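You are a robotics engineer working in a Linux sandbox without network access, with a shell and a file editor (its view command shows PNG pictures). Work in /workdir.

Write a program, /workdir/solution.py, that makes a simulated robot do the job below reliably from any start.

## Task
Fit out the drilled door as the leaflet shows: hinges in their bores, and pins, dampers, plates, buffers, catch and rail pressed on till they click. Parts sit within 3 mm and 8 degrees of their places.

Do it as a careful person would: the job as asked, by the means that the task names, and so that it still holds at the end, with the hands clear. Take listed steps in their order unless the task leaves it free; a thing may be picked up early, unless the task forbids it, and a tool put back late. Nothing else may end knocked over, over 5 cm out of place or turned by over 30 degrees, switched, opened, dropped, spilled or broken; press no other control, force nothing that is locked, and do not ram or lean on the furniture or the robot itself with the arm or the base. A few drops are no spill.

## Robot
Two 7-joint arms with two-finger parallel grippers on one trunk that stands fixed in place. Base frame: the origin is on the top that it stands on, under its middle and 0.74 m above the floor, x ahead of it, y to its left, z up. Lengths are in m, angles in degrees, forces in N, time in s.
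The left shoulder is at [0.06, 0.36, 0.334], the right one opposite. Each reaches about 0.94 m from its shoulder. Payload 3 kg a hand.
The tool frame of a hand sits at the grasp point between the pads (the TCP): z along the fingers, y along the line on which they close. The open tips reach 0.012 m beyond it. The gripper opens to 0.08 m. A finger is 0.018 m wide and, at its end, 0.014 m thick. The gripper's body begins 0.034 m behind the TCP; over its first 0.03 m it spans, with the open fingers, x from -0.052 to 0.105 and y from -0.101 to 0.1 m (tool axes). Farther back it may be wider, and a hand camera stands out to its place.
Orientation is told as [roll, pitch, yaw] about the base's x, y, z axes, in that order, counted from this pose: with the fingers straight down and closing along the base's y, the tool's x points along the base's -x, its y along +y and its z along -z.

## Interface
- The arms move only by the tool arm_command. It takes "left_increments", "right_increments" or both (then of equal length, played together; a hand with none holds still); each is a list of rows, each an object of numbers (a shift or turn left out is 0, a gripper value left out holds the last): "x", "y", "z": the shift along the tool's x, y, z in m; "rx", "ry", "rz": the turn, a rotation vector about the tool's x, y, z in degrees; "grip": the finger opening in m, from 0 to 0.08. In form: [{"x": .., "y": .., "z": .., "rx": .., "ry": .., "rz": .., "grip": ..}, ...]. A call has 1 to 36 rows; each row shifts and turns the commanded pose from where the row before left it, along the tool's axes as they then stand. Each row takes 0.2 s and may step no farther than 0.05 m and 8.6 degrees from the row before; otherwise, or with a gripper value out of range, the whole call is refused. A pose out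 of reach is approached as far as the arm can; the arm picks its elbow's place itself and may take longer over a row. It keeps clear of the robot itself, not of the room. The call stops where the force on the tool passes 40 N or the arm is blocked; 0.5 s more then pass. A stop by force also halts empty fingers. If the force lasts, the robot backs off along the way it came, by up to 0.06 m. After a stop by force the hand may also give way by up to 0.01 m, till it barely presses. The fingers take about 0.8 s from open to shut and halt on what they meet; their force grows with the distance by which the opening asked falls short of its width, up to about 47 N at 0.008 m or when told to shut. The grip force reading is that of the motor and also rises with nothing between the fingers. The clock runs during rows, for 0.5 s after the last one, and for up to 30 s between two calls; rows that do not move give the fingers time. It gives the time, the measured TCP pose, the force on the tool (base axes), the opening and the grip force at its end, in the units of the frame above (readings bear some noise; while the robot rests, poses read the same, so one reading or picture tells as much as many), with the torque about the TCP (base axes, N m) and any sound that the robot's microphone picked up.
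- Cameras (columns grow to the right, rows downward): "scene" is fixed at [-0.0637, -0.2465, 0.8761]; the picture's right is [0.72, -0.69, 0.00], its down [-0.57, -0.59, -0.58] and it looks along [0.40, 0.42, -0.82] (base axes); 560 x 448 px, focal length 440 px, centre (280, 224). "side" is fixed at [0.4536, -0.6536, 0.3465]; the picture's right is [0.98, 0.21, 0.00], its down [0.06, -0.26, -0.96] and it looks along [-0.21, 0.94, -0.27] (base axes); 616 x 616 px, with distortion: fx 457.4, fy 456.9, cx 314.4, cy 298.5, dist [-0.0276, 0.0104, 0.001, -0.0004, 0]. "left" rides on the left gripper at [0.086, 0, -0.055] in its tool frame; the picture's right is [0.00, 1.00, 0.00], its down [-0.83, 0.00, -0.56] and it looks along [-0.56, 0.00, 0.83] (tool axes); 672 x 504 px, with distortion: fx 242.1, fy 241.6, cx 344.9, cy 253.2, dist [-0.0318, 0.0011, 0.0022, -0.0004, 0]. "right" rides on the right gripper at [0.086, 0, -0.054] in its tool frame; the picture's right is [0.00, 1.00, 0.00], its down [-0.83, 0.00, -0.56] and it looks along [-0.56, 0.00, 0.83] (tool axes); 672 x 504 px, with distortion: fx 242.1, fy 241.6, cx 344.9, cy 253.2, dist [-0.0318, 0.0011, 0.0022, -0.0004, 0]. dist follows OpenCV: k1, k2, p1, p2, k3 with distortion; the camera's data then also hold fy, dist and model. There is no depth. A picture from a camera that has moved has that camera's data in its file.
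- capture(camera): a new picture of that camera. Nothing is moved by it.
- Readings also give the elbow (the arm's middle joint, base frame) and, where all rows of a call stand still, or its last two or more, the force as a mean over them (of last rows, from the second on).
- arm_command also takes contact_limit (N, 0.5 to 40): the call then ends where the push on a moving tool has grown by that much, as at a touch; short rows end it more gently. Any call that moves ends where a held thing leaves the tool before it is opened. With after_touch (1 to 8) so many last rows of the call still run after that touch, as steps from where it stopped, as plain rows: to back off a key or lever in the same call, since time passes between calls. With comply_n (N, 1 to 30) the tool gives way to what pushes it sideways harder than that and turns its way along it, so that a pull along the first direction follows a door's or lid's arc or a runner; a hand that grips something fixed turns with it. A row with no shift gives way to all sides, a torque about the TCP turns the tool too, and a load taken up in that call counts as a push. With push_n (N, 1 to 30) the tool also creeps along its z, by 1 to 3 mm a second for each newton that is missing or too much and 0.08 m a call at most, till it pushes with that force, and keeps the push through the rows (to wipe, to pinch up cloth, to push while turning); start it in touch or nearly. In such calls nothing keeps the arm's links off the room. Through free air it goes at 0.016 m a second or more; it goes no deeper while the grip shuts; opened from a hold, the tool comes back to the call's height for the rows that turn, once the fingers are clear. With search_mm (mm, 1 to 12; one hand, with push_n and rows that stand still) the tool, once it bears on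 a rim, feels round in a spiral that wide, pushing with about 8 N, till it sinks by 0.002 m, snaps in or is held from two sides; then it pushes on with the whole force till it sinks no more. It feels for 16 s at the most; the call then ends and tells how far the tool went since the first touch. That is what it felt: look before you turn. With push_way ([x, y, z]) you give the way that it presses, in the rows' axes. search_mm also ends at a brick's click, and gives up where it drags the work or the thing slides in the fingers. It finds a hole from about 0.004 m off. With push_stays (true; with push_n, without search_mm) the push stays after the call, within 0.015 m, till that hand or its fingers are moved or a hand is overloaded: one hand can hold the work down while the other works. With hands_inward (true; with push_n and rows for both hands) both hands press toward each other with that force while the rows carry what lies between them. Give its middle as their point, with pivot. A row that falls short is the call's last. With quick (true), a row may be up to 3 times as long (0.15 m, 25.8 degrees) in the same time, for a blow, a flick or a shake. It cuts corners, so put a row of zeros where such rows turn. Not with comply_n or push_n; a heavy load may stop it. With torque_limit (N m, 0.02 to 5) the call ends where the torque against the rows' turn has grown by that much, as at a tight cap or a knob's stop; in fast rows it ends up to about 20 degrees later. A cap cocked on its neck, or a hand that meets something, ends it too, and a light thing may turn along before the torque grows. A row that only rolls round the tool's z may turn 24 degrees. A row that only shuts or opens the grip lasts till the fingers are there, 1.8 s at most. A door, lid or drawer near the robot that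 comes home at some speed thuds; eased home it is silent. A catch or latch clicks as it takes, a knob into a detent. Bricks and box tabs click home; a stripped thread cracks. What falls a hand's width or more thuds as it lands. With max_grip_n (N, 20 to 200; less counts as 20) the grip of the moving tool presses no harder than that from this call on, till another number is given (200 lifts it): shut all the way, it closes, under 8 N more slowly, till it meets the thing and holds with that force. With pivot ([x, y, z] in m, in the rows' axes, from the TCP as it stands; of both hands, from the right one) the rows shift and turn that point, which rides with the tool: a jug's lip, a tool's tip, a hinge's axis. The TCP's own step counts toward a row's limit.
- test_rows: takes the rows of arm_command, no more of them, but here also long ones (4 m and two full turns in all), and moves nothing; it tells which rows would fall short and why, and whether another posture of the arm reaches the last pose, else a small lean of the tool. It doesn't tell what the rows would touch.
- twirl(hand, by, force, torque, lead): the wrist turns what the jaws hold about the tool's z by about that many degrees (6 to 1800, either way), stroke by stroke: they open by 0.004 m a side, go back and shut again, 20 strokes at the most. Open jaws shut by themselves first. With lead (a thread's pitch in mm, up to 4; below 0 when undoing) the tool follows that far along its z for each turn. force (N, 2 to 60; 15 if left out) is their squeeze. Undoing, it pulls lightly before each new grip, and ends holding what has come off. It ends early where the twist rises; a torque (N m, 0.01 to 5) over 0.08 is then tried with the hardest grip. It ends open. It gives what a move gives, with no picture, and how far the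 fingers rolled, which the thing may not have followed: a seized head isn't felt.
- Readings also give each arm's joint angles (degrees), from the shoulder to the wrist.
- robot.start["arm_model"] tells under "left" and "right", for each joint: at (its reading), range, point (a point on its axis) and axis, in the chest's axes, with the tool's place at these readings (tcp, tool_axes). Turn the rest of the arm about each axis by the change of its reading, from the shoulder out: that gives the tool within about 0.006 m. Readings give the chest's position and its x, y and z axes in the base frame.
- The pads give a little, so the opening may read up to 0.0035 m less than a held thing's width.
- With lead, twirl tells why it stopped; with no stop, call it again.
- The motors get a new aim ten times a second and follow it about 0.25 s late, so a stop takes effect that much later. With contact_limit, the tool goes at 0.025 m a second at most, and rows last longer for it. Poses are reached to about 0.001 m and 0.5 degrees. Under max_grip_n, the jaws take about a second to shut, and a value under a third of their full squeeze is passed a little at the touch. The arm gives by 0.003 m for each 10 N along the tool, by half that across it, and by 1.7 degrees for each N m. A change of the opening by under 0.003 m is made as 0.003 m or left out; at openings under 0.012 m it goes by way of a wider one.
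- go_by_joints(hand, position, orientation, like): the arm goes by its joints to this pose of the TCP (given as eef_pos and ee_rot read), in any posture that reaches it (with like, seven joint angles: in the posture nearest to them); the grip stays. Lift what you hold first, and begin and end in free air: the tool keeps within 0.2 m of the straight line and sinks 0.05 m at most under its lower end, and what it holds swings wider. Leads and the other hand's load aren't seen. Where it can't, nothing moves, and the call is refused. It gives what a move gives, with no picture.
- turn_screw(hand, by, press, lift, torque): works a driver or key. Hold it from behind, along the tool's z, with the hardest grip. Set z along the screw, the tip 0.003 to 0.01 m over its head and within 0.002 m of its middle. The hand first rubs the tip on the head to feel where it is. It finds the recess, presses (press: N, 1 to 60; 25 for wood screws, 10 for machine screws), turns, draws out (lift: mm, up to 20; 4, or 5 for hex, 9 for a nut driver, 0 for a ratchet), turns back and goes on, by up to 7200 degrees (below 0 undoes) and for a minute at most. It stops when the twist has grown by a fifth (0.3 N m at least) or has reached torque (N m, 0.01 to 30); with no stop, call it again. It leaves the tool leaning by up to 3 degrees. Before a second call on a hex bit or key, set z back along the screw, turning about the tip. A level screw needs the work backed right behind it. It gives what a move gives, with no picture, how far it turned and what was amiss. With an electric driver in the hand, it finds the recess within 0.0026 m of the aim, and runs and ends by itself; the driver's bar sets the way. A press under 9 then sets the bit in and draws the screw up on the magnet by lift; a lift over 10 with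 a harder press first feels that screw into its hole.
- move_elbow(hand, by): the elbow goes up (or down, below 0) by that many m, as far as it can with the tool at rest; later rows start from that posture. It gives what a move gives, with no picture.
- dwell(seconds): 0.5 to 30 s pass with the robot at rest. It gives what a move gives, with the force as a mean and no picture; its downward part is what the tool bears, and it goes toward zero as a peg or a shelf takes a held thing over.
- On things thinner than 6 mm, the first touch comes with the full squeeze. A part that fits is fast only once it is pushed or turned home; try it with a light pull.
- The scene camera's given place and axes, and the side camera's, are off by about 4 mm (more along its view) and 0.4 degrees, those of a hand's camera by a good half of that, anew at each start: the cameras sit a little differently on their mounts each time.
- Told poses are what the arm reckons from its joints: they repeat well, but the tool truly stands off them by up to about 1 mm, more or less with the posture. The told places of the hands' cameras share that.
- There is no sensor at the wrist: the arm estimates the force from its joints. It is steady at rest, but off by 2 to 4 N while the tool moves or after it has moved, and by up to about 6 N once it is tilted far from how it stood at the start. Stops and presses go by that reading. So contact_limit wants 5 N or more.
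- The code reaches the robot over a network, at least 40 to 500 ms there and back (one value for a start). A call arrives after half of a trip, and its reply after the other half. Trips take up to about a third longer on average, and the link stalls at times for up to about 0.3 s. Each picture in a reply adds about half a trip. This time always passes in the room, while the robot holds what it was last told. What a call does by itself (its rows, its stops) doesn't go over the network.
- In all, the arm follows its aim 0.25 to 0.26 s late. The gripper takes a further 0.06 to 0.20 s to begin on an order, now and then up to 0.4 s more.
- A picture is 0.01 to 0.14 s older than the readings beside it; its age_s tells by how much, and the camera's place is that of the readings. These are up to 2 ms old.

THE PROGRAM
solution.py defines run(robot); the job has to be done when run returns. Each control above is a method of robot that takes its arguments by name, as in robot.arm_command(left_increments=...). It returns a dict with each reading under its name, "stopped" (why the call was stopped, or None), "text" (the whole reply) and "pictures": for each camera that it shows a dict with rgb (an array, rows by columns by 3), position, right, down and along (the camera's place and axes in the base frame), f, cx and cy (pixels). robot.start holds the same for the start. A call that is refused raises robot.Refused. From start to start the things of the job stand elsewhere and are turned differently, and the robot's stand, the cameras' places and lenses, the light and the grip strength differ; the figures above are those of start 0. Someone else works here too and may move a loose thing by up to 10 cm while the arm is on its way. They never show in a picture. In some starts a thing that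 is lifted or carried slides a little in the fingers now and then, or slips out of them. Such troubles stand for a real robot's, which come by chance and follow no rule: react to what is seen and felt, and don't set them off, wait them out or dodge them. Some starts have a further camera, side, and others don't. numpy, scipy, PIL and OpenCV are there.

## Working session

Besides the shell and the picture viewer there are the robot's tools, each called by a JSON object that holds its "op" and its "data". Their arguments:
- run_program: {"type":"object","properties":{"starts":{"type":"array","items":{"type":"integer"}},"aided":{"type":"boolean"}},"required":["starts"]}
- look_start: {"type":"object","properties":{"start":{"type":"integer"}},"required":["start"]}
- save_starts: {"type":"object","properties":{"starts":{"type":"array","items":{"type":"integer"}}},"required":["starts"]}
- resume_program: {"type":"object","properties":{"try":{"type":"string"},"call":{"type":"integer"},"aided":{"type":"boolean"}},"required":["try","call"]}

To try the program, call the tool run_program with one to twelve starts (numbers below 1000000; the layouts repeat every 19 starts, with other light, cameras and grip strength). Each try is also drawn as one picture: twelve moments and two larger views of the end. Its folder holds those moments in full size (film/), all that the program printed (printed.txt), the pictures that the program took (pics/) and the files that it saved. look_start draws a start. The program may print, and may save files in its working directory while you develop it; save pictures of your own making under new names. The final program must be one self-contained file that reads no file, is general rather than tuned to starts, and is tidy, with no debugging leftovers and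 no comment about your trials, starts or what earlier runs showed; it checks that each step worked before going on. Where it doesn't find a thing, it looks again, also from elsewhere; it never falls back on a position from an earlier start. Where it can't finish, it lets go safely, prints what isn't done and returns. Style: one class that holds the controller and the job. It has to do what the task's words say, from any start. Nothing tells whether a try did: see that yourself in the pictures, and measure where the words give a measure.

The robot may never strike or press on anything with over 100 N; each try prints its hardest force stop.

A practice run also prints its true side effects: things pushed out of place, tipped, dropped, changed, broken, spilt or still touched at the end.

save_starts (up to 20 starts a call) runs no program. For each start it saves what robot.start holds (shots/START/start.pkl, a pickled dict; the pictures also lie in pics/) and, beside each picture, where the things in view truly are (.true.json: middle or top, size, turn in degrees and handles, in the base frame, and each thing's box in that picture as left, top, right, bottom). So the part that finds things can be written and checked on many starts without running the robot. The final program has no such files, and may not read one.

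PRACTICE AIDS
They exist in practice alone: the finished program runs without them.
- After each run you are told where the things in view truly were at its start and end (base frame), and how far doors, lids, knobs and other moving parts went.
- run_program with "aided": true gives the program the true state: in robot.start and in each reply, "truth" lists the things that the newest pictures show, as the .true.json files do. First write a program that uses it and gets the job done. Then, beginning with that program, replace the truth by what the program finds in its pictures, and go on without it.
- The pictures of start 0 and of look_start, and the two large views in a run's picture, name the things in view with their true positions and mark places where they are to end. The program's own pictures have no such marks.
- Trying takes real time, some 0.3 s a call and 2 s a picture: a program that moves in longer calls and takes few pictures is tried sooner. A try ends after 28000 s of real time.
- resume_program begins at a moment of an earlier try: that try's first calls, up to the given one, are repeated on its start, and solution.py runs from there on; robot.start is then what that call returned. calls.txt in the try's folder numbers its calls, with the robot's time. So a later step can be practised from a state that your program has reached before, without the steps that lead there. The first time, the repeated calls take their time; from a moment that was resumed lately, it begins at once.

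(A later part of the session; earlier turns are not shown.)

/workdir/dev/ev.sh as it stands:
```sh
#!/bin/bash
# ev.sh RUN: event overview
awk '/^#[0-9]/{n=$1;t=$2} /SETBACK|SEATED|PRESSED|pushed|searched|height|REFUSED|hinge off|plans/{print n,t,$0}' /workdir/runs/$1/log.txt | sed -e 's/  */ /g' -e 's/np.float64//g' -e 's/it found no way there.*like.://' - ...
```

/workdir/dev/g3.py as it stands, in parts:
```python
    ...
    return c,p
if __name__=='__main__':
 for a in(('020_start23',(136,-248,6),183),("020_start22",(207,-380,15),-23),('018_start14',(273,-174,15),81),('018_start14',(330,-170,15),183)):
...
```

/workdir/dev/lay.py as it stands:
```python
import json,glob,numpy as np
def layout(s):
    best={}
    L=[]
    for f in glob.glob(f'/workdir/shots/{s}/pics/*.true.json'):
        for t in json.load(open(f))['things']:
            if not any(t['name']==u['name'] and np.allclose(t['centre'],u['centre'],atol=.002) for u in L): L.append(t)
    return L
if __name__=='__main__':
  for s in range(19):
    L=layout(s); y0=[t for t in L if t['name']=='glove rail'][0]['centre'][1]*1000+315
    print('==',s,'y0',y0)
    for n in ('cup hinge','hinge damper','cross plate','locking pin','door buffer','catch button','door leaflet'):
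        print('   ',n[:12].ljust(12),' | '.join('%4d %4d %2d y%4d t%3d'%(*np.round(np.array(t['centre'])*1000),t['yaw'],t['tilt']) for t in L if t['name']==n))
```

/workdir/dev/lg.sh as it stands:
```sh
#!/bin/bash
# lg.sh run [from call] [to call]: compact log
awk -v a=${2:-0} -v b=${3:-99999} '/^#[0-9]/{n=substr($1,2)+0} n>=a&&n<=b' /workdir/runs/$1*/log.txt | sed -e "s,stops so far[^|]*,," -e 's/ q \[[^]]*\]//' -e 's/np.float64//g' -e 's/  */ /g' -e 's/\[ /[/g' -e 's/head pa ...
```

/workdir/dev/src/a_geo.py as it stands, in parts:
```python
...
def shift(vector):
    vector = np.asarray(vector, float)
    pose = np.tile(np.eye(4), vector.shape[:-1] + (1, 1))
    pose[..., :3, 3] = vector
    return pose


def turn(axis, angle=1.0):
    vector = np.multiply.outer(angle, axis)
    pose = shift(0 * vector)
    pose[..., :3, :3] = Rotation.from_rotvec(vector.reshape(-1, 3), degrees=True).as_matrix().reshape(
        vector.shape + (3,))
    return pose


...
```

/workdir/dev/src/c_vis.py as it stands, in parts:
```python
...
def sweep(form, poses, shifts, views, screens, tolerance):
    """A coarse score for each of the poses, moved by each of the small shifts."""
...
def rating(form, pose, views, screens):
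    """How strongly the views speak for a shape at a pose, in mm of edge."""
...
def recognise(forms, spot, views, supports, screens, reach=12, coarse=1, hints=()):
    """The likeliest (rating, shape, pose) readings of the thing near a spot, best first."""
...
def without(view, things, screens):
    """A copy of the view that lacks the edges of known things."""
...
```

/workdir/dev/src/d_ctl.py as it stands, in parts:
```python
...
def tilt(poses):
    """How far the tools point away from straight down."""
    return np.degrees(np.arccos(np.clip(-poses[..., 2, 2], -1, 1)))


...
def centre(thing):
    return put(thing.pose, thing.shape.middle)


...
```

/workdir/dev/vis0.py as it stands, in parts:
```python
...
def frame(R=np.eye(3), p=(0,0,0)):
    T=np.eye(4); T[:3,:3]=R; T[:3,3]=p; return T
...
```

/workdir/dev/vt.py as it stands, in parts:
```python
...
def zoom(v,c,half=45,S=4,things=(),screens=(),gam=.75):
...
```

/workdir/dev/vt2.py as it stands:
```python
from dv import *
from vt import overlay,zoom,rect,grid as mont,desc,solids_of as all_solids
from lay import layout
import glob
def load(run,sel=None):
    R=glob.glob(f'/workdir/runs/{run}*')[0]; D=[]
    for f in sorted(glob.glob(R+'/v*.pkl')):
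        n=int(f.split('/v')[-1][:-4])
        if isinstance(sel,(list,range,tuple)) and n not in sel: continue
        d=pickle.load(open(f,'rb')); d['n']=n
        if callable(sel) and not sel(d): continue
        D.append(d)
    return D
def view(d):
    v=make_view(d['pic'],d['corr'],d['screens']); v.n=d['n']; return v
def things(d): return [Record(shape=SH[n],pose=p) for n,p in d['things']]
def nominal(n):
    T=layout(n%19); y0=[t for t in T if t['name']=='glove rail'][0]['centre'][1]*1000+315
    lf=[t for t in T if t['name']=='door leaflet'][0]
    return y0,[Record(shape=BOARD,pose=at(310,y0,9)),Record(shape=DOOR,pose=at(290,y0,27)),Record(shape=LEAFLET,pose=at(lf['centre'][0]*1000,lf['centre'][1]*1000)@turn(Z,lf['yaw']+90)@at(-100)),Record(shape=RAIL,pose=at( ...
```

View /workdir/pics/a.png

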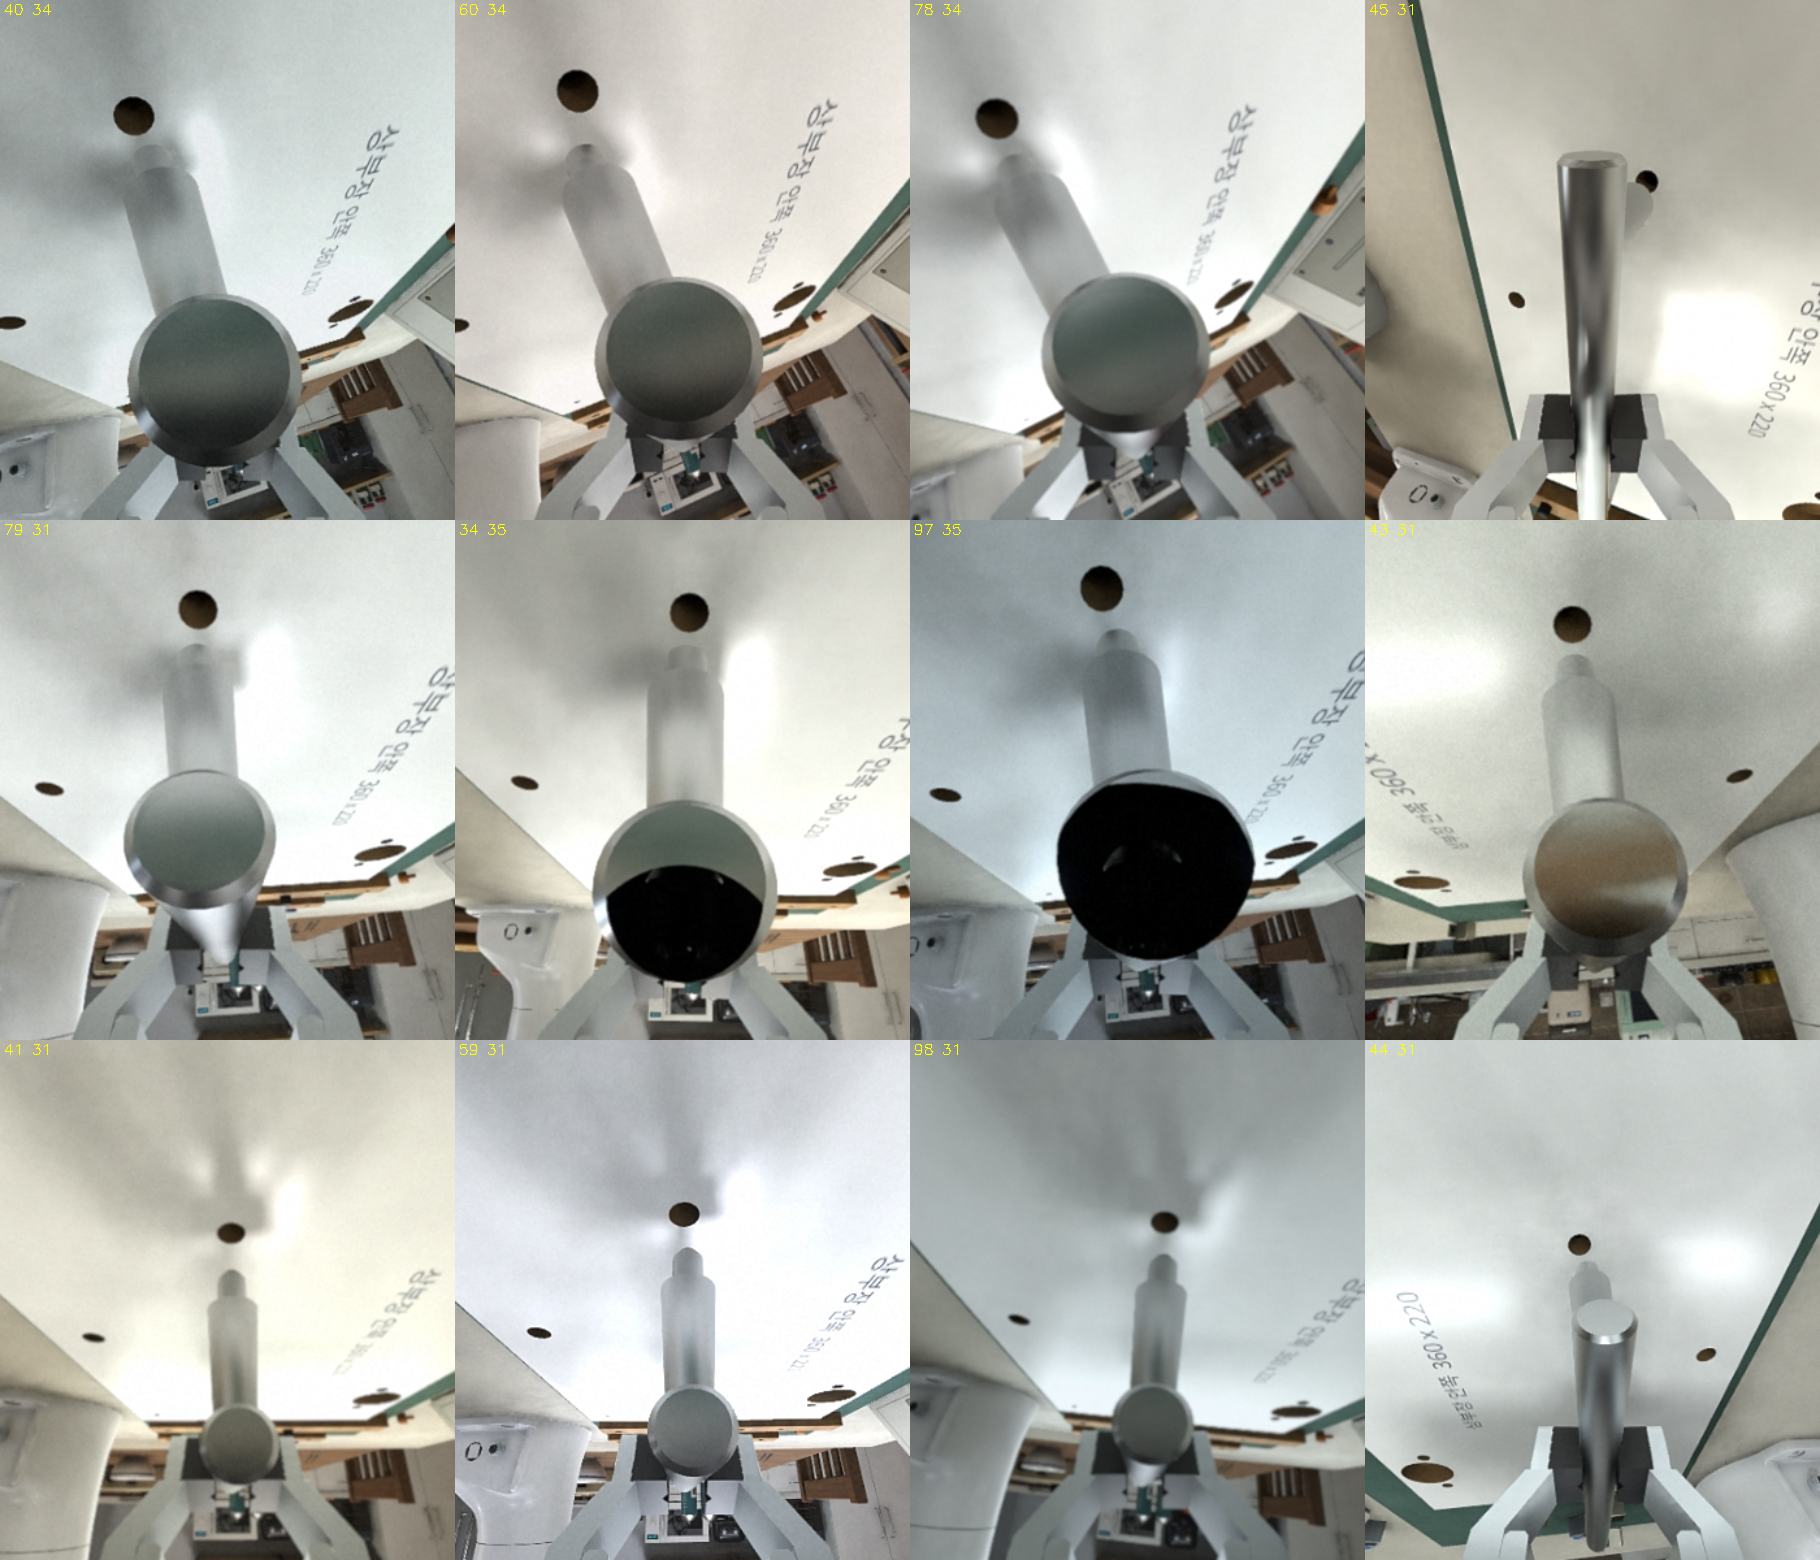

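```bash
cd /workdir/dev; W=150 ./ev.sh 025_start60 | head -40; n=$(grep -n "slipped away" /workdir/runs/025_start60/log.txt | head -1 | cut -d: -f1); sed -n "$((n-22)),$((n+1))p" /workdir/runs/025_start60/log.txt | sed -e 's/np.float64//g' -e 's/  */ /g' -e 's/\[ /[/g' | cut -c1-230; echo; n=$(grep -n "no place to look" /workdir/runs/025_start34/log.txt | head -1 | cut -d: -f1); sed -n "$((n-8)),$((n+6))p" /workdir/runs/025_start34/log.txt | sed -e 's/np.float64//g' -e 's/  */ /g' -e 's/\[ /[/g' | cut -c1-200
```

```text
 plan rail; height 10.29 of 11; pushed 10.29 [0.2 0.1] 0;#108 t236 SETBACK the rail does not go in
#132 t277 SETBACK the rail has slipped away
 plan rail;#168 t345 SETBACK the rail is not seen between the fingers
#180 t366 SETBACK the rail is not seen between the fingers
#194 t393 SETBACK the rail has been moved
#211 t422 SETBACK the rail has been moved
#229 t453 SETBACK the rail is not where it was
 plan rail;#256 t500 SETBACK the fingers do not close on the rail
#264 t511 SETBACK the rail is not where it was
 plan rail;#298 t578 SETBACK the fingers do not close on the rail
#306 t588 SETBACK the rail is not where it was
 plan rail;#349 t675 SETBACK the rail has been moved
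 height 10.4 of 11; pushed 10.3 [-0.5 -0.3] 0;#387 t736 SETBACK the rail does not go in
 height 10.64 of 11; pushed 9.64 [ 3.2 -2.1] 0;#410 t771 SETBACK the rail does not go in
 height 1.42 of 11; pushed -0.28 [-1.7 1.2] 1;#444 t823 SEATED rail True
 CHECKPOINT 115
#116 t248 w484 R J err [-0.1 -0.1 -0.1] dq 4 -> [231.3 -53.2 194.1] [38.8 3.4 -135.5] F [-0.2 0.7 -1.9] gap 10.9 q [73, -9, 3, 152, -38, 63, -122] 
#117 t250 w487 R J err [0.5 -0.2 0.1] dq 3 -> [263.1 -104.5 137.8] [25.2 -27.2 -101.8] F [-0.2 0.3 0.4] gap 10.9 q [69, -3, -4, 156, -39, 55, -169] 
 view 38 fill_seats/insert/hold_over/sight_load
 load rail 1 [-16.6 4.3 7.1 -3.1 -2.7 5.5] [1.9 -0.7 1.2] [-1.5 -0.8 -0.6]
#119 t252 w491 R J err [0.7 -0.2 0.3] dq 0 -> [184.6 -92.6 163.8] [17.3 -18.6 -150.8] F [1.9 -0.5 -1.5] gap 10.9 q [55, -12, 12, 157, -1, 59, -145] 
#120 t254 w494 R J err [0.3 -0.1 -0. ] dq 2 -> [213.1 -29.3 165.8] [25.1 -18.5 93.4] F [-1.9 -1.1 -0.7] gap 10.9 q [42, -10, 14, 158, 50, 46, -82] 
#121 t257 w498 R J err [0.7 -0.2 0.1] dq 1 -> [330.7 -50.2 170.1] [41.4 19.2 -20.5] F [-1.8 -0.3 0.2] gap 10.9 q [26, -8, 19, 159, 101, 33, -19] 
#122 t259 w500 L J err [-0.1 -1. -0.2] dq 0 -> [517.3 376.8 277.8] [-2.9 18.8 15.5] F [0.1 -0.3 0.2] gap 80.0 q [-22, -2, 18, 126, 7, 73, 8] 
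#123 t261 w502 L J err [-0.7 -1.6 -0. ] dq 1 -> [434.6 19.2 177.5] [-16.3 39.3 -19.3] F [0.9 -1.3 -1.4] gap 80.0 q [2, 28, 34, 111, 12, 78, 18] 
 view 39 insert/hold_over/sight_load_across/close_views
#125 t263 w505 L J err [-0. -0.5 -0.2] dq 1 -> [351.3 74.6 139.2] [-4.9 52.3 27.9] F [0.6 -1.6 -2.7] gap 80.0 q [28, 13, -1, 138, 48, 70, 23] 
#126 t264 w507 L J err [-0.2 0.1 -0.1] dq 1 -> [358.9 41.4 196.1] [-18.7 37.8 39.4] F [2.8 0.1 -1.6] gap 80.0 q [46, -6, -9, 151, 66, 44, 30] 
 view 40 insert/hold_over/sight_load_across/close_views
 load rail 2 [108.6 148.2 149.6 148.3 143.8 143.7] [2.5 -0.7 1. ] [0. -0. 0.1]
 view 41 fill_seats/insert/hold_over/sight_load
 load rail 1 [17.1 17.1 25.1 13.8 -9.7 0.9] [0. 0.3 0.5] [-0.8 0.3 0.3]
#129 t270 w516 L J err [0. 0.6 -0.1] dq 0 -> [482.9 321.3 291.6] [-24.1 15.1 35.2] F [0. -0.8 1. ] gap 80.0 q [-1, -18, -4, 146, 33, 56, 14] 
#130 t272 w519 L J err [-0.8 -0. -0.2] dq 0 -> [334.5 635.4 381.2] [-0.2 0.1 45.1] F [0.8 -0.5 -0.9] gap 80.0 q [-47, -30, 2, 141, 1, 69, -1] 
 TRUTH rail [321. -39. 154.] yaw -175.0 tilt 49 mine-true [0.1 0.4 0.9] my tilt 49 yaw -196
#131 t275 w522 R J err [-0.2 0. 0.1] dq 3 -> [273.7 -34. 186.1] [24. -18. 80.2] F [0.2 -0.5 0.1] gap 10.9 q [42, -10, 7, 156, 48, 44, -73] 
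#132 t277 w525 R J err [-8.4 7.7 -3.3] dq 10 -> [274.6 -72.6 192.4] [14.4 -9.1 167.3] F [1.5 -0.1 0.5] gap 0.0 q [59, -10, -7, 150, 1, 56, -116] heard: thud | stopped (right hand): the held thing left the tool; the commanded pose 
 SETBACK the rail has slipped away
 CHECKPOINT 132

#87 t198 w389 R [0 0 0] x1 [0.0] -> [312.2 -219.5 62.6] [0. -30.1 179.7] F [-0.7 0.7 -0.5] gap 10.9 q [-39, 16, 57, 157, -5, 43, -154] 
#88 t200 w392 R [-15. 0. -26.] x7 -> [312.3 -219.8 91.7] [0. -30.1 179.6] F [0. 0.8 -1.2] gap 10.9 q [-46, 7, 67, 158, 7, 48, -163] 
 CHECKPOINT 88
#89 t202 w394 R [-24.4 0. -42. ] x3 -> [312.4 -219.3 140.4] [0. -30.1 179.7] F [0. -0.4 -1.1] gap 10.9 q [-41, -14, 66, 156, 27, 62, -178] 
#90 t204 w396 R J err [-0.2 -0.1 0. ] dq 0 -> [310.8 -49.5 180.7] [-6.8 -28.5 -127.6] F [-0.5 0.7 -0.2] gap 10.9 q [-5, 8, 54, 135, -1, 69, -180] 
#91 t206 w399 R J err [0.4 0. 0. ] dq 1 -> [266.2 98.4 138. ] [-0.1 -29.9 -90.1] F [0.5 -0.2 -1.8] gap 10.9 q [30, 31, 42, 113, -29, 77, -181] 
 view 29 fill_seats/insert/hold_over/sight_load
 load rail 1 [-3.3 8.6 3.9 -3.3 -5.3 -1.2] [-0.2 0.2 -1.3] [1.3 1.1 -0. ]
 SETBACK no place to look from
 CHECKPOINT 92
#93 t208 w404 R J err [0.4 -0.2 0.1] dq 1 -> [266.2 98.2 138.1] [-0.2 -29.9 -90.2] F [0.6 -0.2 -1.9] gap 10.9 q [30, 31, 42, 113, -29, 77, -181] 
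 view 30 fill_seats/insert/hold_over/sight_load
 load rail 1 [9.1 0. 3.5 9.1 -6.9 -12.4] [-0.4 0.1 -1.1] [1.3 1. 0. ]
#95 t211 w409 R J err [0.1 -0.6 -0.5] dq 2 -> [185. 39.3 190.2] [2.8 -33.7 -144.5] F [0.2 1.7 -1.1] gap 10.9 q [57, 8, 9, 130, 14, 74, -157] 
#96 t213 w411 R J err [0.5 -0.7 0.3] dq 11 -> [247.5 61. 204.2] [-5.2 -39.4 147.5] F [-0.7 1. -0.4] gap 10.9 q [63, -1, -7, 144, 57, 49, -133] 
```

```bash
cd /workdir/dev; W=170 ./lg.sh 025_start60 140 445 | grep -v "J err\|CHECK\|view \|refit board\|refit leaflet\|refit door" | awk '!/^#/ || /gap (0.0|1[01]\.|9\.)/ && /\[0 0 0\]/' | cut -c1-150
```

```text
 found rail [310.1 -419.3 39.6] 0
 refit rail [-1.4 4.3 -2.5] [-1.8 -0.5 0.2] 163.99 968.83
 found rail [262.3 -184.5 33.1] 106.09
 inspect rail [(55, 'rail', (-0.1)), (-75, 'rail', (0.1))] [262.5 -184.3 32.2]
 TRUTH rail [262. -188. 33.] yaw -2.0 tilt 90 mine-true [0.5 3.7 -0.8] my tilt 98 yaw -170
 plans rail [('l', 'M', 19.8), ('l', 'P', 11.4), ('r', 'M', 20.6), ('r', 'P', 12.9)]
 refit rail [0.1 0.8 -0.3] [-0.1 -0.2 -0.2] 163.06 369.73
 reached [0.7 -0.2 0.3] [-0.1 0.4 0.4]
#158 t329 L [0 0 0] x1 [0.0] -> [326.2 -186.6 42.5] [1.7 -7.7 -90.4] F [3.5 1.3 0.8] gap 9.7 
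 load rail 1 [18.7 17. 9.5 18.3 14.7 8.6] [-1.2 0.1 0.4] [-2. -0.6 0.5]
 load rail 2 [15.9 10.9 10.2 14.8 10.7 11.6] [-1.3 -0.3 -0.3] [1.6 0.1 0.3]
 SETBACK the rail is not seen between the fingers
 load rail 1 [23.5 -16.1 -12.6 -12.1 -16.1 -13.6] [0.1 0.1 0.5] [-0. 0.7 0.7]
 load rail 2 [-38.5 0.2 -7.6 0.1 -5.1 -7.3] [6.7 -0.9 0.4] [7.6 7.3 -0.4]
 SETBACK the rail is not seen between the fingers
 load rail 1 [-9. 2. 0.4 6.5 0.6 27.8] [3.5 0.1 -0.9] [5.7 2.9 -0.2]
 load rail 2 [-3.6 85. 84.7 87.2 87.2 86. ] [2.5 0.2 -2.4] [-5.6 3.2 1.2]
 refit rail [-0.3 0.1 0.2] [0. -0.1 1. ] 64.52 406.15
 SETBACK the rail has been moved
 load rail 1 [-4.4 -9.8 -7.1 -8.3 -11.6 -5.7] [-0. 0.1 -0.3] [1.7 -1. 0. ]
 load rail 2 [78.1 80. 78.6 83. 84.9 83.3] [-5.4 -0.8 -3.8] [-2. -4. 0.8]
 refit rail [0.1 -0.1 -0.2] [-0. -0. 0.7] 106.64 399.52
 SETBACK the rail has been moved
 inspect rail [(3, 'rail', (-0.1)), (-91, 'rail', (0.0))] [315.7 -133.7 39.2]
 SETBACK the rail is not where it was
 found rail [310.5 -418.8 39.6] 0
 refit rail [-0.9 1.9 -0.2] [-1.5 1.5 -0.4] 112.16 1278.26
 found rail [316.8 -130. 30. ] 87.56
 inspect rail [(62, 'rail', (0.0)), (-75, 'rail', (0.0))] [316.6 -130. 30.9]
 TRUTH rail [317. -134. 33.] yaw -173.0 tilt 90 mine-true [-0.4 4. -2.1] my tilt 90 yaw -139
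 plans rail [('l', 'M', 21.6), ('r', 'M', 22.5)]
 refit rail [0.3 0.5 0.4] [0.1 0.6 -0.6] 200.3 489.66
 reached [-0.3 -0. 0.3] [-0.2 0. 0.2]
#254 t497 L [0 0 0] x1 [0.0] -> [311.9 -130.6 41. ] [0.1 -0.5 -173.4] F [2.3 -1.9 -1.4] gap 10.6 
 SETBACK the fingers do not close on the rail
 inspect rail [(-58, 'rail', (0.0)), (-100, 'rail', (-0.1))] [317. -130.2 30. ]
 SETBACK the rail is not where it was
 found rail [311.9 -419.5 39.6] 0
 refit rail [1. 0.7 2.6] [-2.1 -1.1 0.4] 188.25 1403.98
 found rail [315.6 -113.6 30.5] 99.29
 inspect rail [(59, 'rail', (-0.1)), (-57, 'rail', (0.1))] [315.7 -113.1 30.3]
 TRUTH rail [314. -111. 33.] yaw -173.0 tilt 90 mine-true [1.7 -2.1 -2.7] my tilt 90 yaw 6
 plans rail [('l', 'M', 22.5), ('r', 'M', 23.3)]
 refit rail [-0.1 -0.7 0.4] [0. 0.6 -0. ] 163.19 461.57
 reached [0. -0.5 0. ] [-0.1 0.3 0.2]
#296 t575 L [0 0 0] x1 [0.0] -> [309.9 -114.4 41.1] [0. -0.9 -172. ] F [1.5 -0.3 -0.9] gap 10.6 
 SETBACK the fingers do not close on the rail
 inspect rail [(-59, 'rail', (0.0)), (-99, 'rail', (-0.0))] [315.6 -112.5 30.8]
 SETBACK the rail is not where it was
 found rail [310.6 -419. 39.6] 0
 refit rail [-0.2 3.4 -1.2] [-1.5 0.1 -0.2] 152.33 1114.49
 found rail [313.8 -97.9 33.2] 102.29
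 inspect rail [(56, 'rail', (-0.1)), (-77, 'rail', (0.1))] [313.4 -97.6 32.8]
 TRUTH rail [312. -95. 33.] yaw -172.0 tilt 90 mine-true [1.4 -2.6 -0.2] my tilt 96 yaw 15
 plans rail [('l', 'M', 20.6), ('l', 'P', 13.2), ('l', 'P', 14.1), ('l', 'P', 13.1), ('r', 'M', 20.2), ('r', 'P', 12.9), ('r', 'P', 14.4)]
 refit rail [-0.8 0.8 -0.4] [0.1 -0.4 -0.6] 149.8 404.11
 reached [0.1 -0.4 0.3] [0.4 -0. -0.1]
#335 t647 R [0 0 0] x1 [0.0] -> [374.4 -82.2 41.1] [-0.5 5.7 -80.7] F [-0.7 0.1 2. ] gap 10.3 
 load rail 1 [48.6 76.5 74.8 88.7 46.9 68.5] [-0.1 0.5 0.7] [-5. -1.7 -0.3]
 load rail 2 [10. 70.2 69.2 64.7 69.1 62.8] [3.4 0.8 -1.2] [5.1 2. 1.3]
 refit rail [0.2 0.3 0.3] [0.5 -0.1 -0.8] 83.45 341.37
 SETBACK the rail has been moved
 load rail 1 [-5.2 62.1 60.5 36.1 69.6 27.6] [1.6 0.4 0.3] [-1.3 -2.8 0.6]
 load rail 2 [47.3 127.5 128.2 127.2 123.6 119. ] [-6.1 0.4 -1.7] [-2.1 1.7 1.1]
 refit rail [0.6 -0. 0. ] [-0.2 -0.2 0.2] 152.48 345.18
 reached [0.1 -0.5 0.4] [0. -0.2 0.1]
#370 t711 L [0 0 0] x1 [0.0] -> [368.3 -97.3 239.7] [-50.8 -3. 95.4] F [0.7 0.3 -1. ] gap 10.7 
 load rail 1 [32.8 45. 59.6 32.1 36.3 44.9] [2.8 -0.7 -0.4] [13.4 0.7 -0.1]
 TRUTH rail [266. -101. 115.] yaw -90.0 tilt 1 mine-true [-4.3 0.2 0.8] my tilt 14 yaw -90
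 load rail 1 [66.8 63.2 62.7 61.6 66.8 63. ] [0.3 0.4 0.8] [-0.1 -0.3 0.1]
 TRUTH rail [270. -104. 68.] yaw -90.0 tilt 15 mine-true [-3.9 1.2 -0.7] my tilt 1 yaw -90
 height 10.4 of 11
 pushed 10.3 [-0.5 -0.3] 0
 SETBACK the rail does not go in
 load rail 1 [46.7 29.3 23.8 24.4 22.4 23.5] [-0.3 0.9 0.4] [0.1 0.7 0.1]
 TRUTH rail [262. -103. 116.] yaw 90.0 tilt 15 mine-true [5.7 -1.4 -0.1] my tilt 1 yaw -270
 load rail 1 [48.1 45.7 45.2 46.8 49.5 44.4] [-4.1 0.5 -0.6] [-2.6 -0.7 -0.1]
 TRUTH rail [259. -104. 67.] yaw 90.0 tilt 15 mine-true [5.4 3.1 -0.9] my tilt 3 yaw 90
 height 10.64 of 11
 pushed 9.64 [3.2 -2.1] 0
 SETBACK the rail does not go in
 load rail 1 [18.4 41.7 41.9 42.5 32.9 38.1] [2. -0.8 -1. ] [0.7 2.5 0.7]
 load rail 2 [19.8 23.1 26.4 41.6 26.5 17.5] [1.4 1.1 0.6] [-16.7 -0.7 0.2]
 load rail 1 [-3.9 39.2 18.7 2.7 41.4 15.9] [-1.3 -0.7 -1.2] [-5.9 1. 0.3]
 TRUTH rail [340. 39. 154.] yaw -104.0 tilt 47 mine-true [0.9 -1.6 0.7] my tilt 52 yaw -78
 load rail 1 [31.2 31.2 15.9 31.3 32. 46.8] [2.7 -1.2 1.5] [2.5 -1.2 -1.1]
 TRUTH rail [265. -101. 68.] yaw -92.0 tilt 6 mine-true [2. 1.3 -0.1] my tilt 3 yaw -91
 height 1.42 of 11
 pushed -0.28 [-1.7 1.2] 1
 TRUTH rail [266. -105. 42.] yaw -90.0 tilt 0 mine-true [1.2 0.5 -0.4] my tilt 0 yaw -90
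 SEATED rail True
```

```bash
cd /workdir/runs; for d in 020_* 024_*; do echo -n "$d: "; awk '/^#[0-9]/{n=$1} /SETBACK/{sub(/.*SETBACK /,""); printf "%s %s; ",n,$0}' $d/log.txt | sed 's/the //g' | cut -c1-330; echo; done
```

```text
020_start22: 
020_start23: #679 no place to look from; #724 no place to look from; #732 plate is not seen between fingers; #744 plate is not seen between fingers; #1009 rail is not seen between fingers; #1016 no place to look from; 

020_start24: #353 fingers do not close on pin; #436 pin does not go in; #675 no free way for left arm; #798 buffer has been moved; 

020_start25: #499 damper has been moved; #517 damper is not where it was; 

020_start26: #467 pin does not click; #550 no free way for left arm; 

020_start27: #239 pin does not click; #267 pin does not click; #642 no free way for left arm; #675 plate has been moved; #686 plate is not where it was; #958 no place to look from; 

020_start28: #187 no free way for right arm; #246 pin has slipped away; #436 pin has slipped away; #482 no pin within reach; #668 plate has slipped away; #858 no place to look from; 

020_start29: #538 no free way for left arm; #571 fingers do not close on plate; #712 no place to look from; #712 no place to look from; #712 no place to look from; #715 no place to look from; #749 no buffer within reach; 

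020_start30: #154 pin has slipped away; #632 no place to look from; #633 no place to look from; #635 no place to look from; #933 rail does not click; 

020_start31: #432 pin has slipped away; 

020_start32: #123 no free way for left arm; #819 no free way for right arm; #820 no free way for right arm; #821 no free way for right arm; 

020_start37: #91 hinge has slipped away; #238 pin has slipped away; #631 no free way for left arm; #708 buffer has been moved; #790 buffer is not where it was; 

024_start33: #348 no free way for left arm; #350 no free way for left arm; #644 damper has slipped away; #815 no plate within reach; #874 buffer has slipped away; #958 buffer has slipped away; #989 fingers do not close on buffer; #1010 hands cannot meet; #1044 buffer is not seen between fingers; #1187 rail has slipped away; #1253 rail does n

024_start34: #359 pin does not click; #472 damper has been moved; #484 no free way for left arm; #494 damper is not where it was; #552 no free way for left arm; #562 no free way for left arm; #931 no free way for right arm; #1010 rail does not click; #1030 rail does not click; #1048 rail does not click; #1072 rail does not click; 

024_start35: #140 no free way for left arm; #369 pin does not go in; #393 hinge is not where it was; #442 no hinge within reach; #482 no hinge within reach; #517 no hinge within reach; #553 no hinge within reach; #591 no hinge within reach; #630 no hinge within reach; #665 no hinge within reach; #701 no hinge within reach; #741 no hinge with

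024_start36: #251 pin does not click; #277 pin does not click; #306 pin does not click; #397 fingers do not close on pin; #778 no free way for left arm; #912 plate does not click; #918 plate is not where it was; #968 no plate within reach; #1003 no plate within reach; #1041 no plate within reach; #1080 no plate within reach; #1117 no plate w

024_start38: #141 no free way for left arm; #170 pin has been moved; #390 pin is not where it was; #590 plate has slipped away; #620 plate has slipped away; #660 no free way for left arm; #812 no place to look from; #932 buffer does not click; #970 no free way for right arm; 

024_start39: #516 no free way for left arm; #517 no free way for left arm; #653 no place to look from; #814 no free way for left arm; 

024_start40: #447 no free way for left arm; #494 damper has been moved; #537 damper is not where it was; #856 no free way for right arm; #908 rail does not go in; #924 rail is not seen between fingers; #961 rail does not click; #993 no place to look from; #994 no free way for right arm; #995 no free way for right arm; #996 no free way for ri

024_start41: #629 buffer has slipped away; #854 rail does not click; #870 rail does not click; #889 rail does not click; #909 rail does not click; #932 rail does not click; 

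024_start42: #184 fingers do not close on pin; #201 pin has been moved; 

024_start60: #164 no free way for right arm; #408 no free way for right arm; #625 buffer has slipped away; #827 rail does not go in; #845 rail is not seen between fingers; #861 rail is not seen between fingers; #876 rail does not go in; #877 rail has slipped away; 

024_start61: #217 no free way for left arm; #600 plate is not seen between fingers; 

024_start79: #447 no place to look from; #787 rail does not click; #804 rail is not where it was; 
```

```bash
cd /workdir/dev; cat > x14.py <<'E'
from vt2 import *
D=load('025_start60',lambda d:d['n']>41 and d['tag'].endswith('examine/close_views'))
print([d['n'] for d in D])
ims=[]
for d in D[:3]+D[6:9]:
    v=view(d); p=[t for t in things(d) if t.shape is RAIL][0]
    ims.append(zoom(v,centre(p),half=100,S=3,things=[(RAIL,p.pose)],gam=1))
mont(ims,3)
E
python3 x14.py
```

```text
[46, 47, 48, 64, 65, 66, 71, 72, 73, 75, 76, 77, 82, 83, 84, 86, 87, 88, 93, 94, 95]
```

View /workdir/pics/a.png

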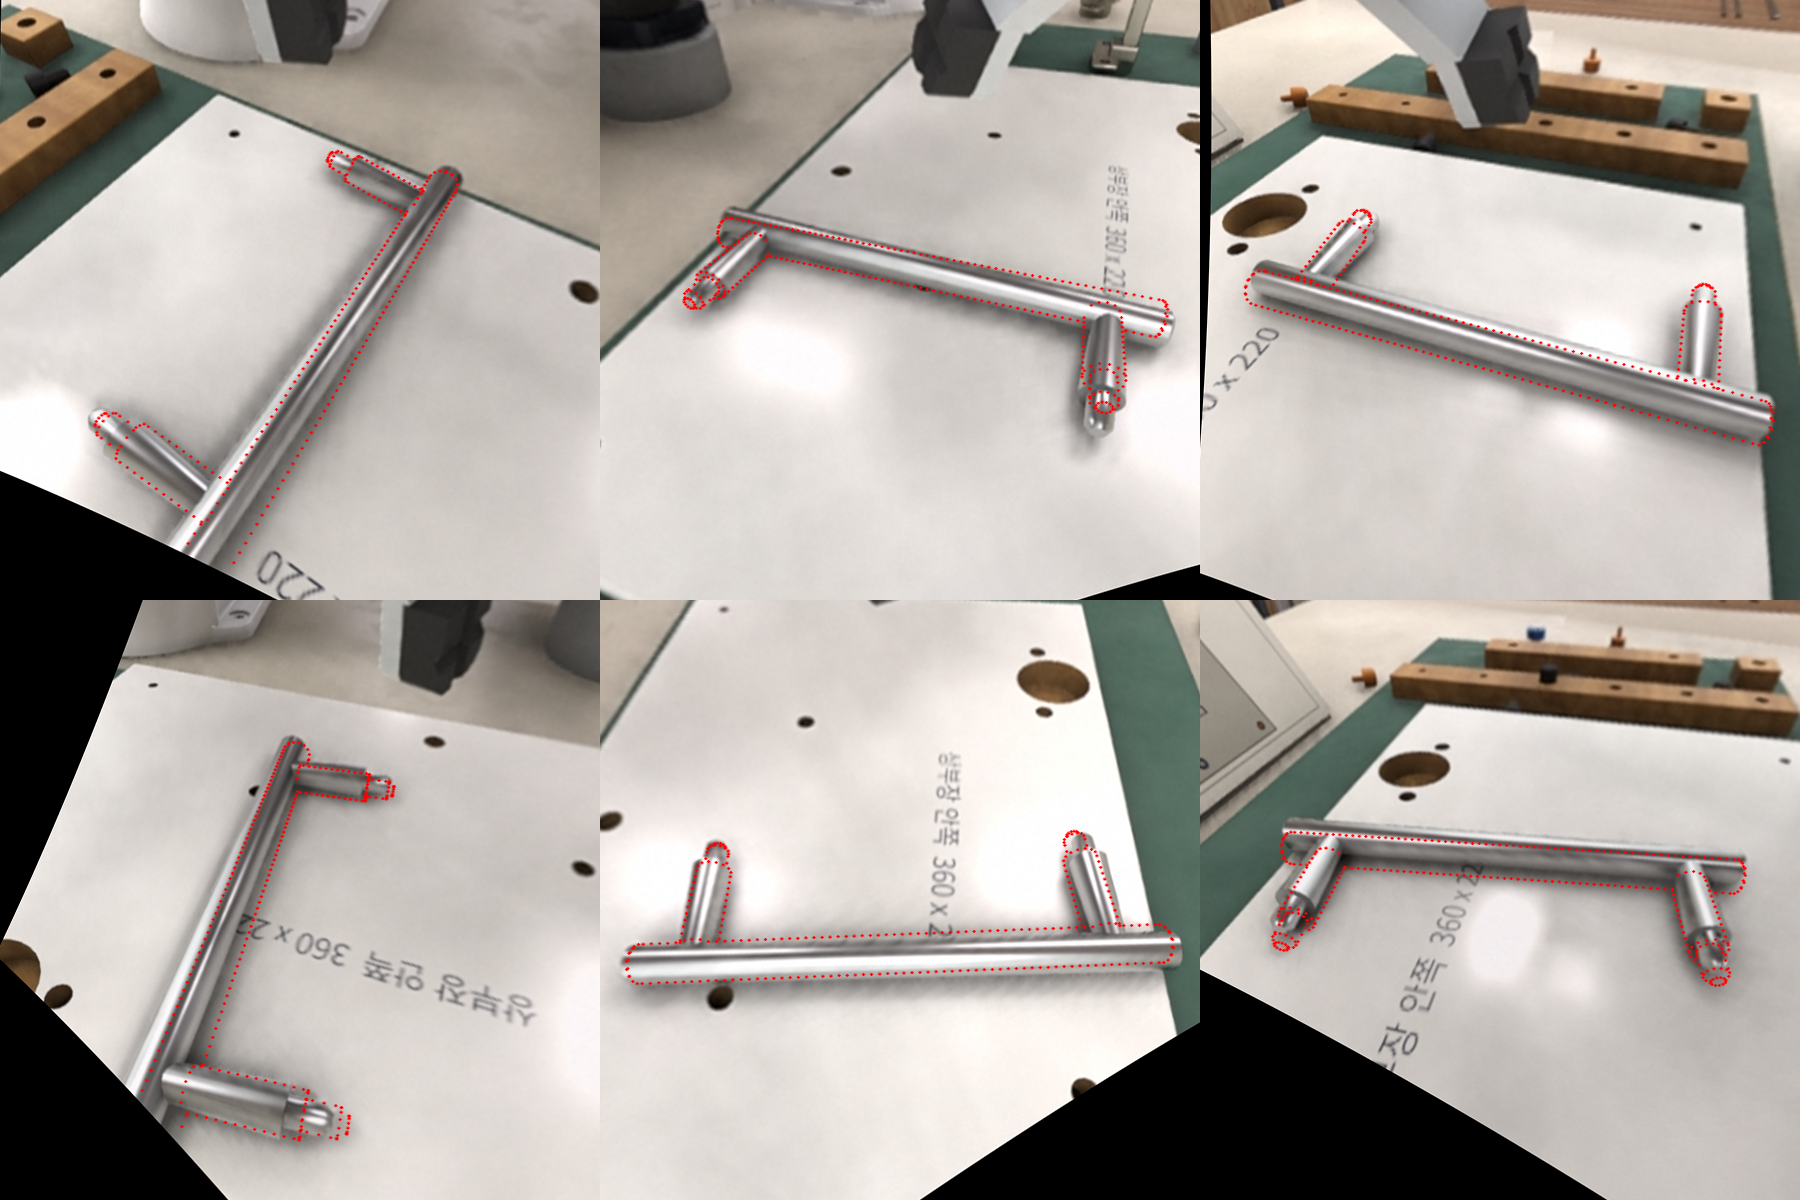

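```bash
cd /workdir/dev; cat > x15.py <<'E'
from vt2 import *
def scan(form,guesses,frame,spread,views,screens,random,N=600,tols=(2.5,1.5,1.2),K=6):
    poses=np.array(guesses)
    for scale,tol in zip((1,.45,.2),tols):
        moves=random.normal(0,scale,(N,6))*spread
        poses=np.concatenate([poses,frame@shift(moves[:,:3])@turn(moves[:,3:])@inv(frame)@random.choice(poses,N)])
        poses=poses[np.argsort(-sweep(form,poses,np.zeros((1,3)),views,screens,tol)[:,0])[:24]]
    fits=[fit(form,p,views,screens,np.divide(spread,3)+.01,(2,1.5,1.2,1,.8),frame@at(z=-5))[0] for p in poses[:24:24//K]]
    r=[rating(form,p,views,screens) for p in fits]
    return max(r),fits[np.argmax(r)],np.round(r)
if __name__=='__main__':
  rng=np.random.default_rng(0)
  for run in ['025_start60','024_start40','024_start33','024_start60','024_start79','024_start41','024_start34']:
    D=load(run,lambda d:d['tag'].endswith('examine/close_views'))
    for k in range(0,len(D)-2,3):
        grp=D[k:k+3]; d=grp[0]; th=things(d); 
        T=[t for g in grp for t in g['truth'] or () if t['name']=='glove rail']
        p=[t for t in th if t.shape is RAIL]
        if not T or not p or T[0]['tilt']<20: continue
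        p=p[0]; true=np.array(T[0]['centre'])*1000
        if norm(put(inv(d['T']),centre(p)))>170: continue
        others=[t for t in th if t is not p]; scr=all_solids(others)
        V=[without(view(g),others,all_solids(th)) for g in grp]
        old=recognise((),centre(p),V,None,scr,hints=[(RAIL,p.pose)])[0]
        print(run,d['n'],'true',true,T[0]['tilt'],'old',round(old[0]),put(old[2],RAIL.middle)-true)
        for spread in ([4,4,1.5,4,2,3],):
          for rep in range(2):
            t0=time.time(); a=np.arctan2(p.pose[1,1],p.pose[0,1]); frame=shift(centre(p))@turn(Z,np.degrees(a))
            r,pose,rs=scan(RAIL,[p.pose],frame,np.array(spread),V,scr,rng)
            print('     ',round(r),put(pose,RAIL.middle)-true,'tilt %.1f'%(180-tilt(pose)),rs,'%.1fs'%(time.time()-t0))
E
python3 x15.py
```

```text
025_start60 46 true [ 262. -188.   33.] 90 old 55 [ 0.5  3.7 -0.8]
      162 [1.2 1.7 0.6] tilt 90.3 [162. 138. 130. 152. 161. 114.] 7.8s
      163 [1.2 1.7 0.6] tilt 90.4 [122. 155.  98. 108. 163.  98.] 6.0s
025_start60 64 true [ 317. -134.   33.] 90 old 3 [-1.3  0.3  6.2]
      158 [0.7 1.2 0.8] tilt 90.7 [158. 158. 103. 147. 122. 125.] 8.1s
      111 [0.5 2.1 1. ] tilt 89.6 [101. 111.  52.  85.  74.  98.] 6.2s
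025_start60 71 true [ 317. -134.   33.] 90 old 62 [-0.4  4.  -2.1]
      132 [1.2 1.3 0.3] tilt 90.3 [104. 132. 119. 107.  98.  87.] 6.2s
      132 [1.  1.3 0.3] tilt 90.7 [132. 126. 126. 125. 127. 114.] 7.7s
025_start60 75 true [ 314. -111.   33.] 90 old -100 [  2.9 -18.3  -2.7]
      40 [ 1.7 -1.9 -1.1] tilt 85.4 [40. 33. 35. 25. 29. 27.] 6.6s
      58 [ 1.9 -0.6 -3.9] tilt 85.8 [58. 43. 33. 21. 25. 49.] 7.6s
025_start60 82 true [ 314. -111.   33.] 90 old 59 [ 1.7 -2.1 -2.7]
      131 [-0.   0.5  0.1] tilt 89.2 [130. 131. 128. 108. 126. 118.] 6.3s
      136 [0.1 0.5 0.5] tilt 88.5 [136. 135. 125. 126. 127. 129.] 6.0s
025_start60 86 true [312. -95.  33.] 90 old -59 [  3.6 -17.5  -2.2]
      91 [ 0.2 -1.1 -2.1] tilt 88.5 [91. 72. 69. 60. 49. 63.] 5.8s
      90 [ 2.9 -0.8 -3.2] tilt 85.4 [90. 86. 87. 83. 77. 77.] 5.3s
025_start60 93 true [312. -95.  33.] 90 old 56 [ 1.4 -2.6 -0.2]
      158 [ 0.5  1.9 -0.1] tilt 91.0 [158. 158. 156. 156. 156. 157.] 6.0s
      157 [ 0.5  1.8 -0.1] tilt 90.8 [157. 157. 157. 156. 157. 157.] 5.8s
024_start40 193 true [280.  -3.  33.] 90 old 128 [-1.  -0.1  0. ]
      132 [-1.  -0.   0.3] tilt 90.0 [132. 111. 132. 125. 111. 109.] 7.4s
      132 [-1.  -0.1  0.3] tilt 90.4 [131. 129. 120. 132. 131. 122.] 7.0s
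024_start33 264 true [246.  92.  33.] 90 old 155 [-0.1  1.6  0.5]
      157 [-0.1  1.5  0.6] tilt 90.7 [157. 156. 126. 126. 156. 130.] 6.8s
      156 [-0.1  1.5  0.6] tilt 90.6 [143. 153. 142. 121. 137. 156.] 6.5s
024_start60 182 true [233. -98.  36.] 78 old 57 [ 0.7  3.1 -4.2]
      97 [ 1.2  1.4 -0.6] tilt 79.3 [90. 96. 94. 97. 85. 95.] 8.0s
      109 [ 1.2  0.5 -0.3] tilt 78.8 [109.  93.  86.  85. 102.  83.] 7.1s
024_start79 162 true [ 268. -103.   33.] 90 old 9 [ 5.2 -4.6  2.5]
      101 [ 1.2  0.9 -0.1] tilt 90.2 [101.  66.  99.  86.  81.  95.] 8.9s
      88 [ 1.1 -0.6  0.3] tilt 91.2 [79. 76. 82. 60. 41. 88.] 7.1s
024_start79 169 true [ 268. -103.   33.] 90 old 115 [ 1.5  0.7 -0.5]
      138 [ 1.2  0.9 -0.1] tilt 89.9 [138. 134. 113. 137. 137. 137.] 7.7s
      137 [1.2 0.9 0. ] tilt 90.1 [123.  96. 137. 137. 137. 136.] 7.8s
```

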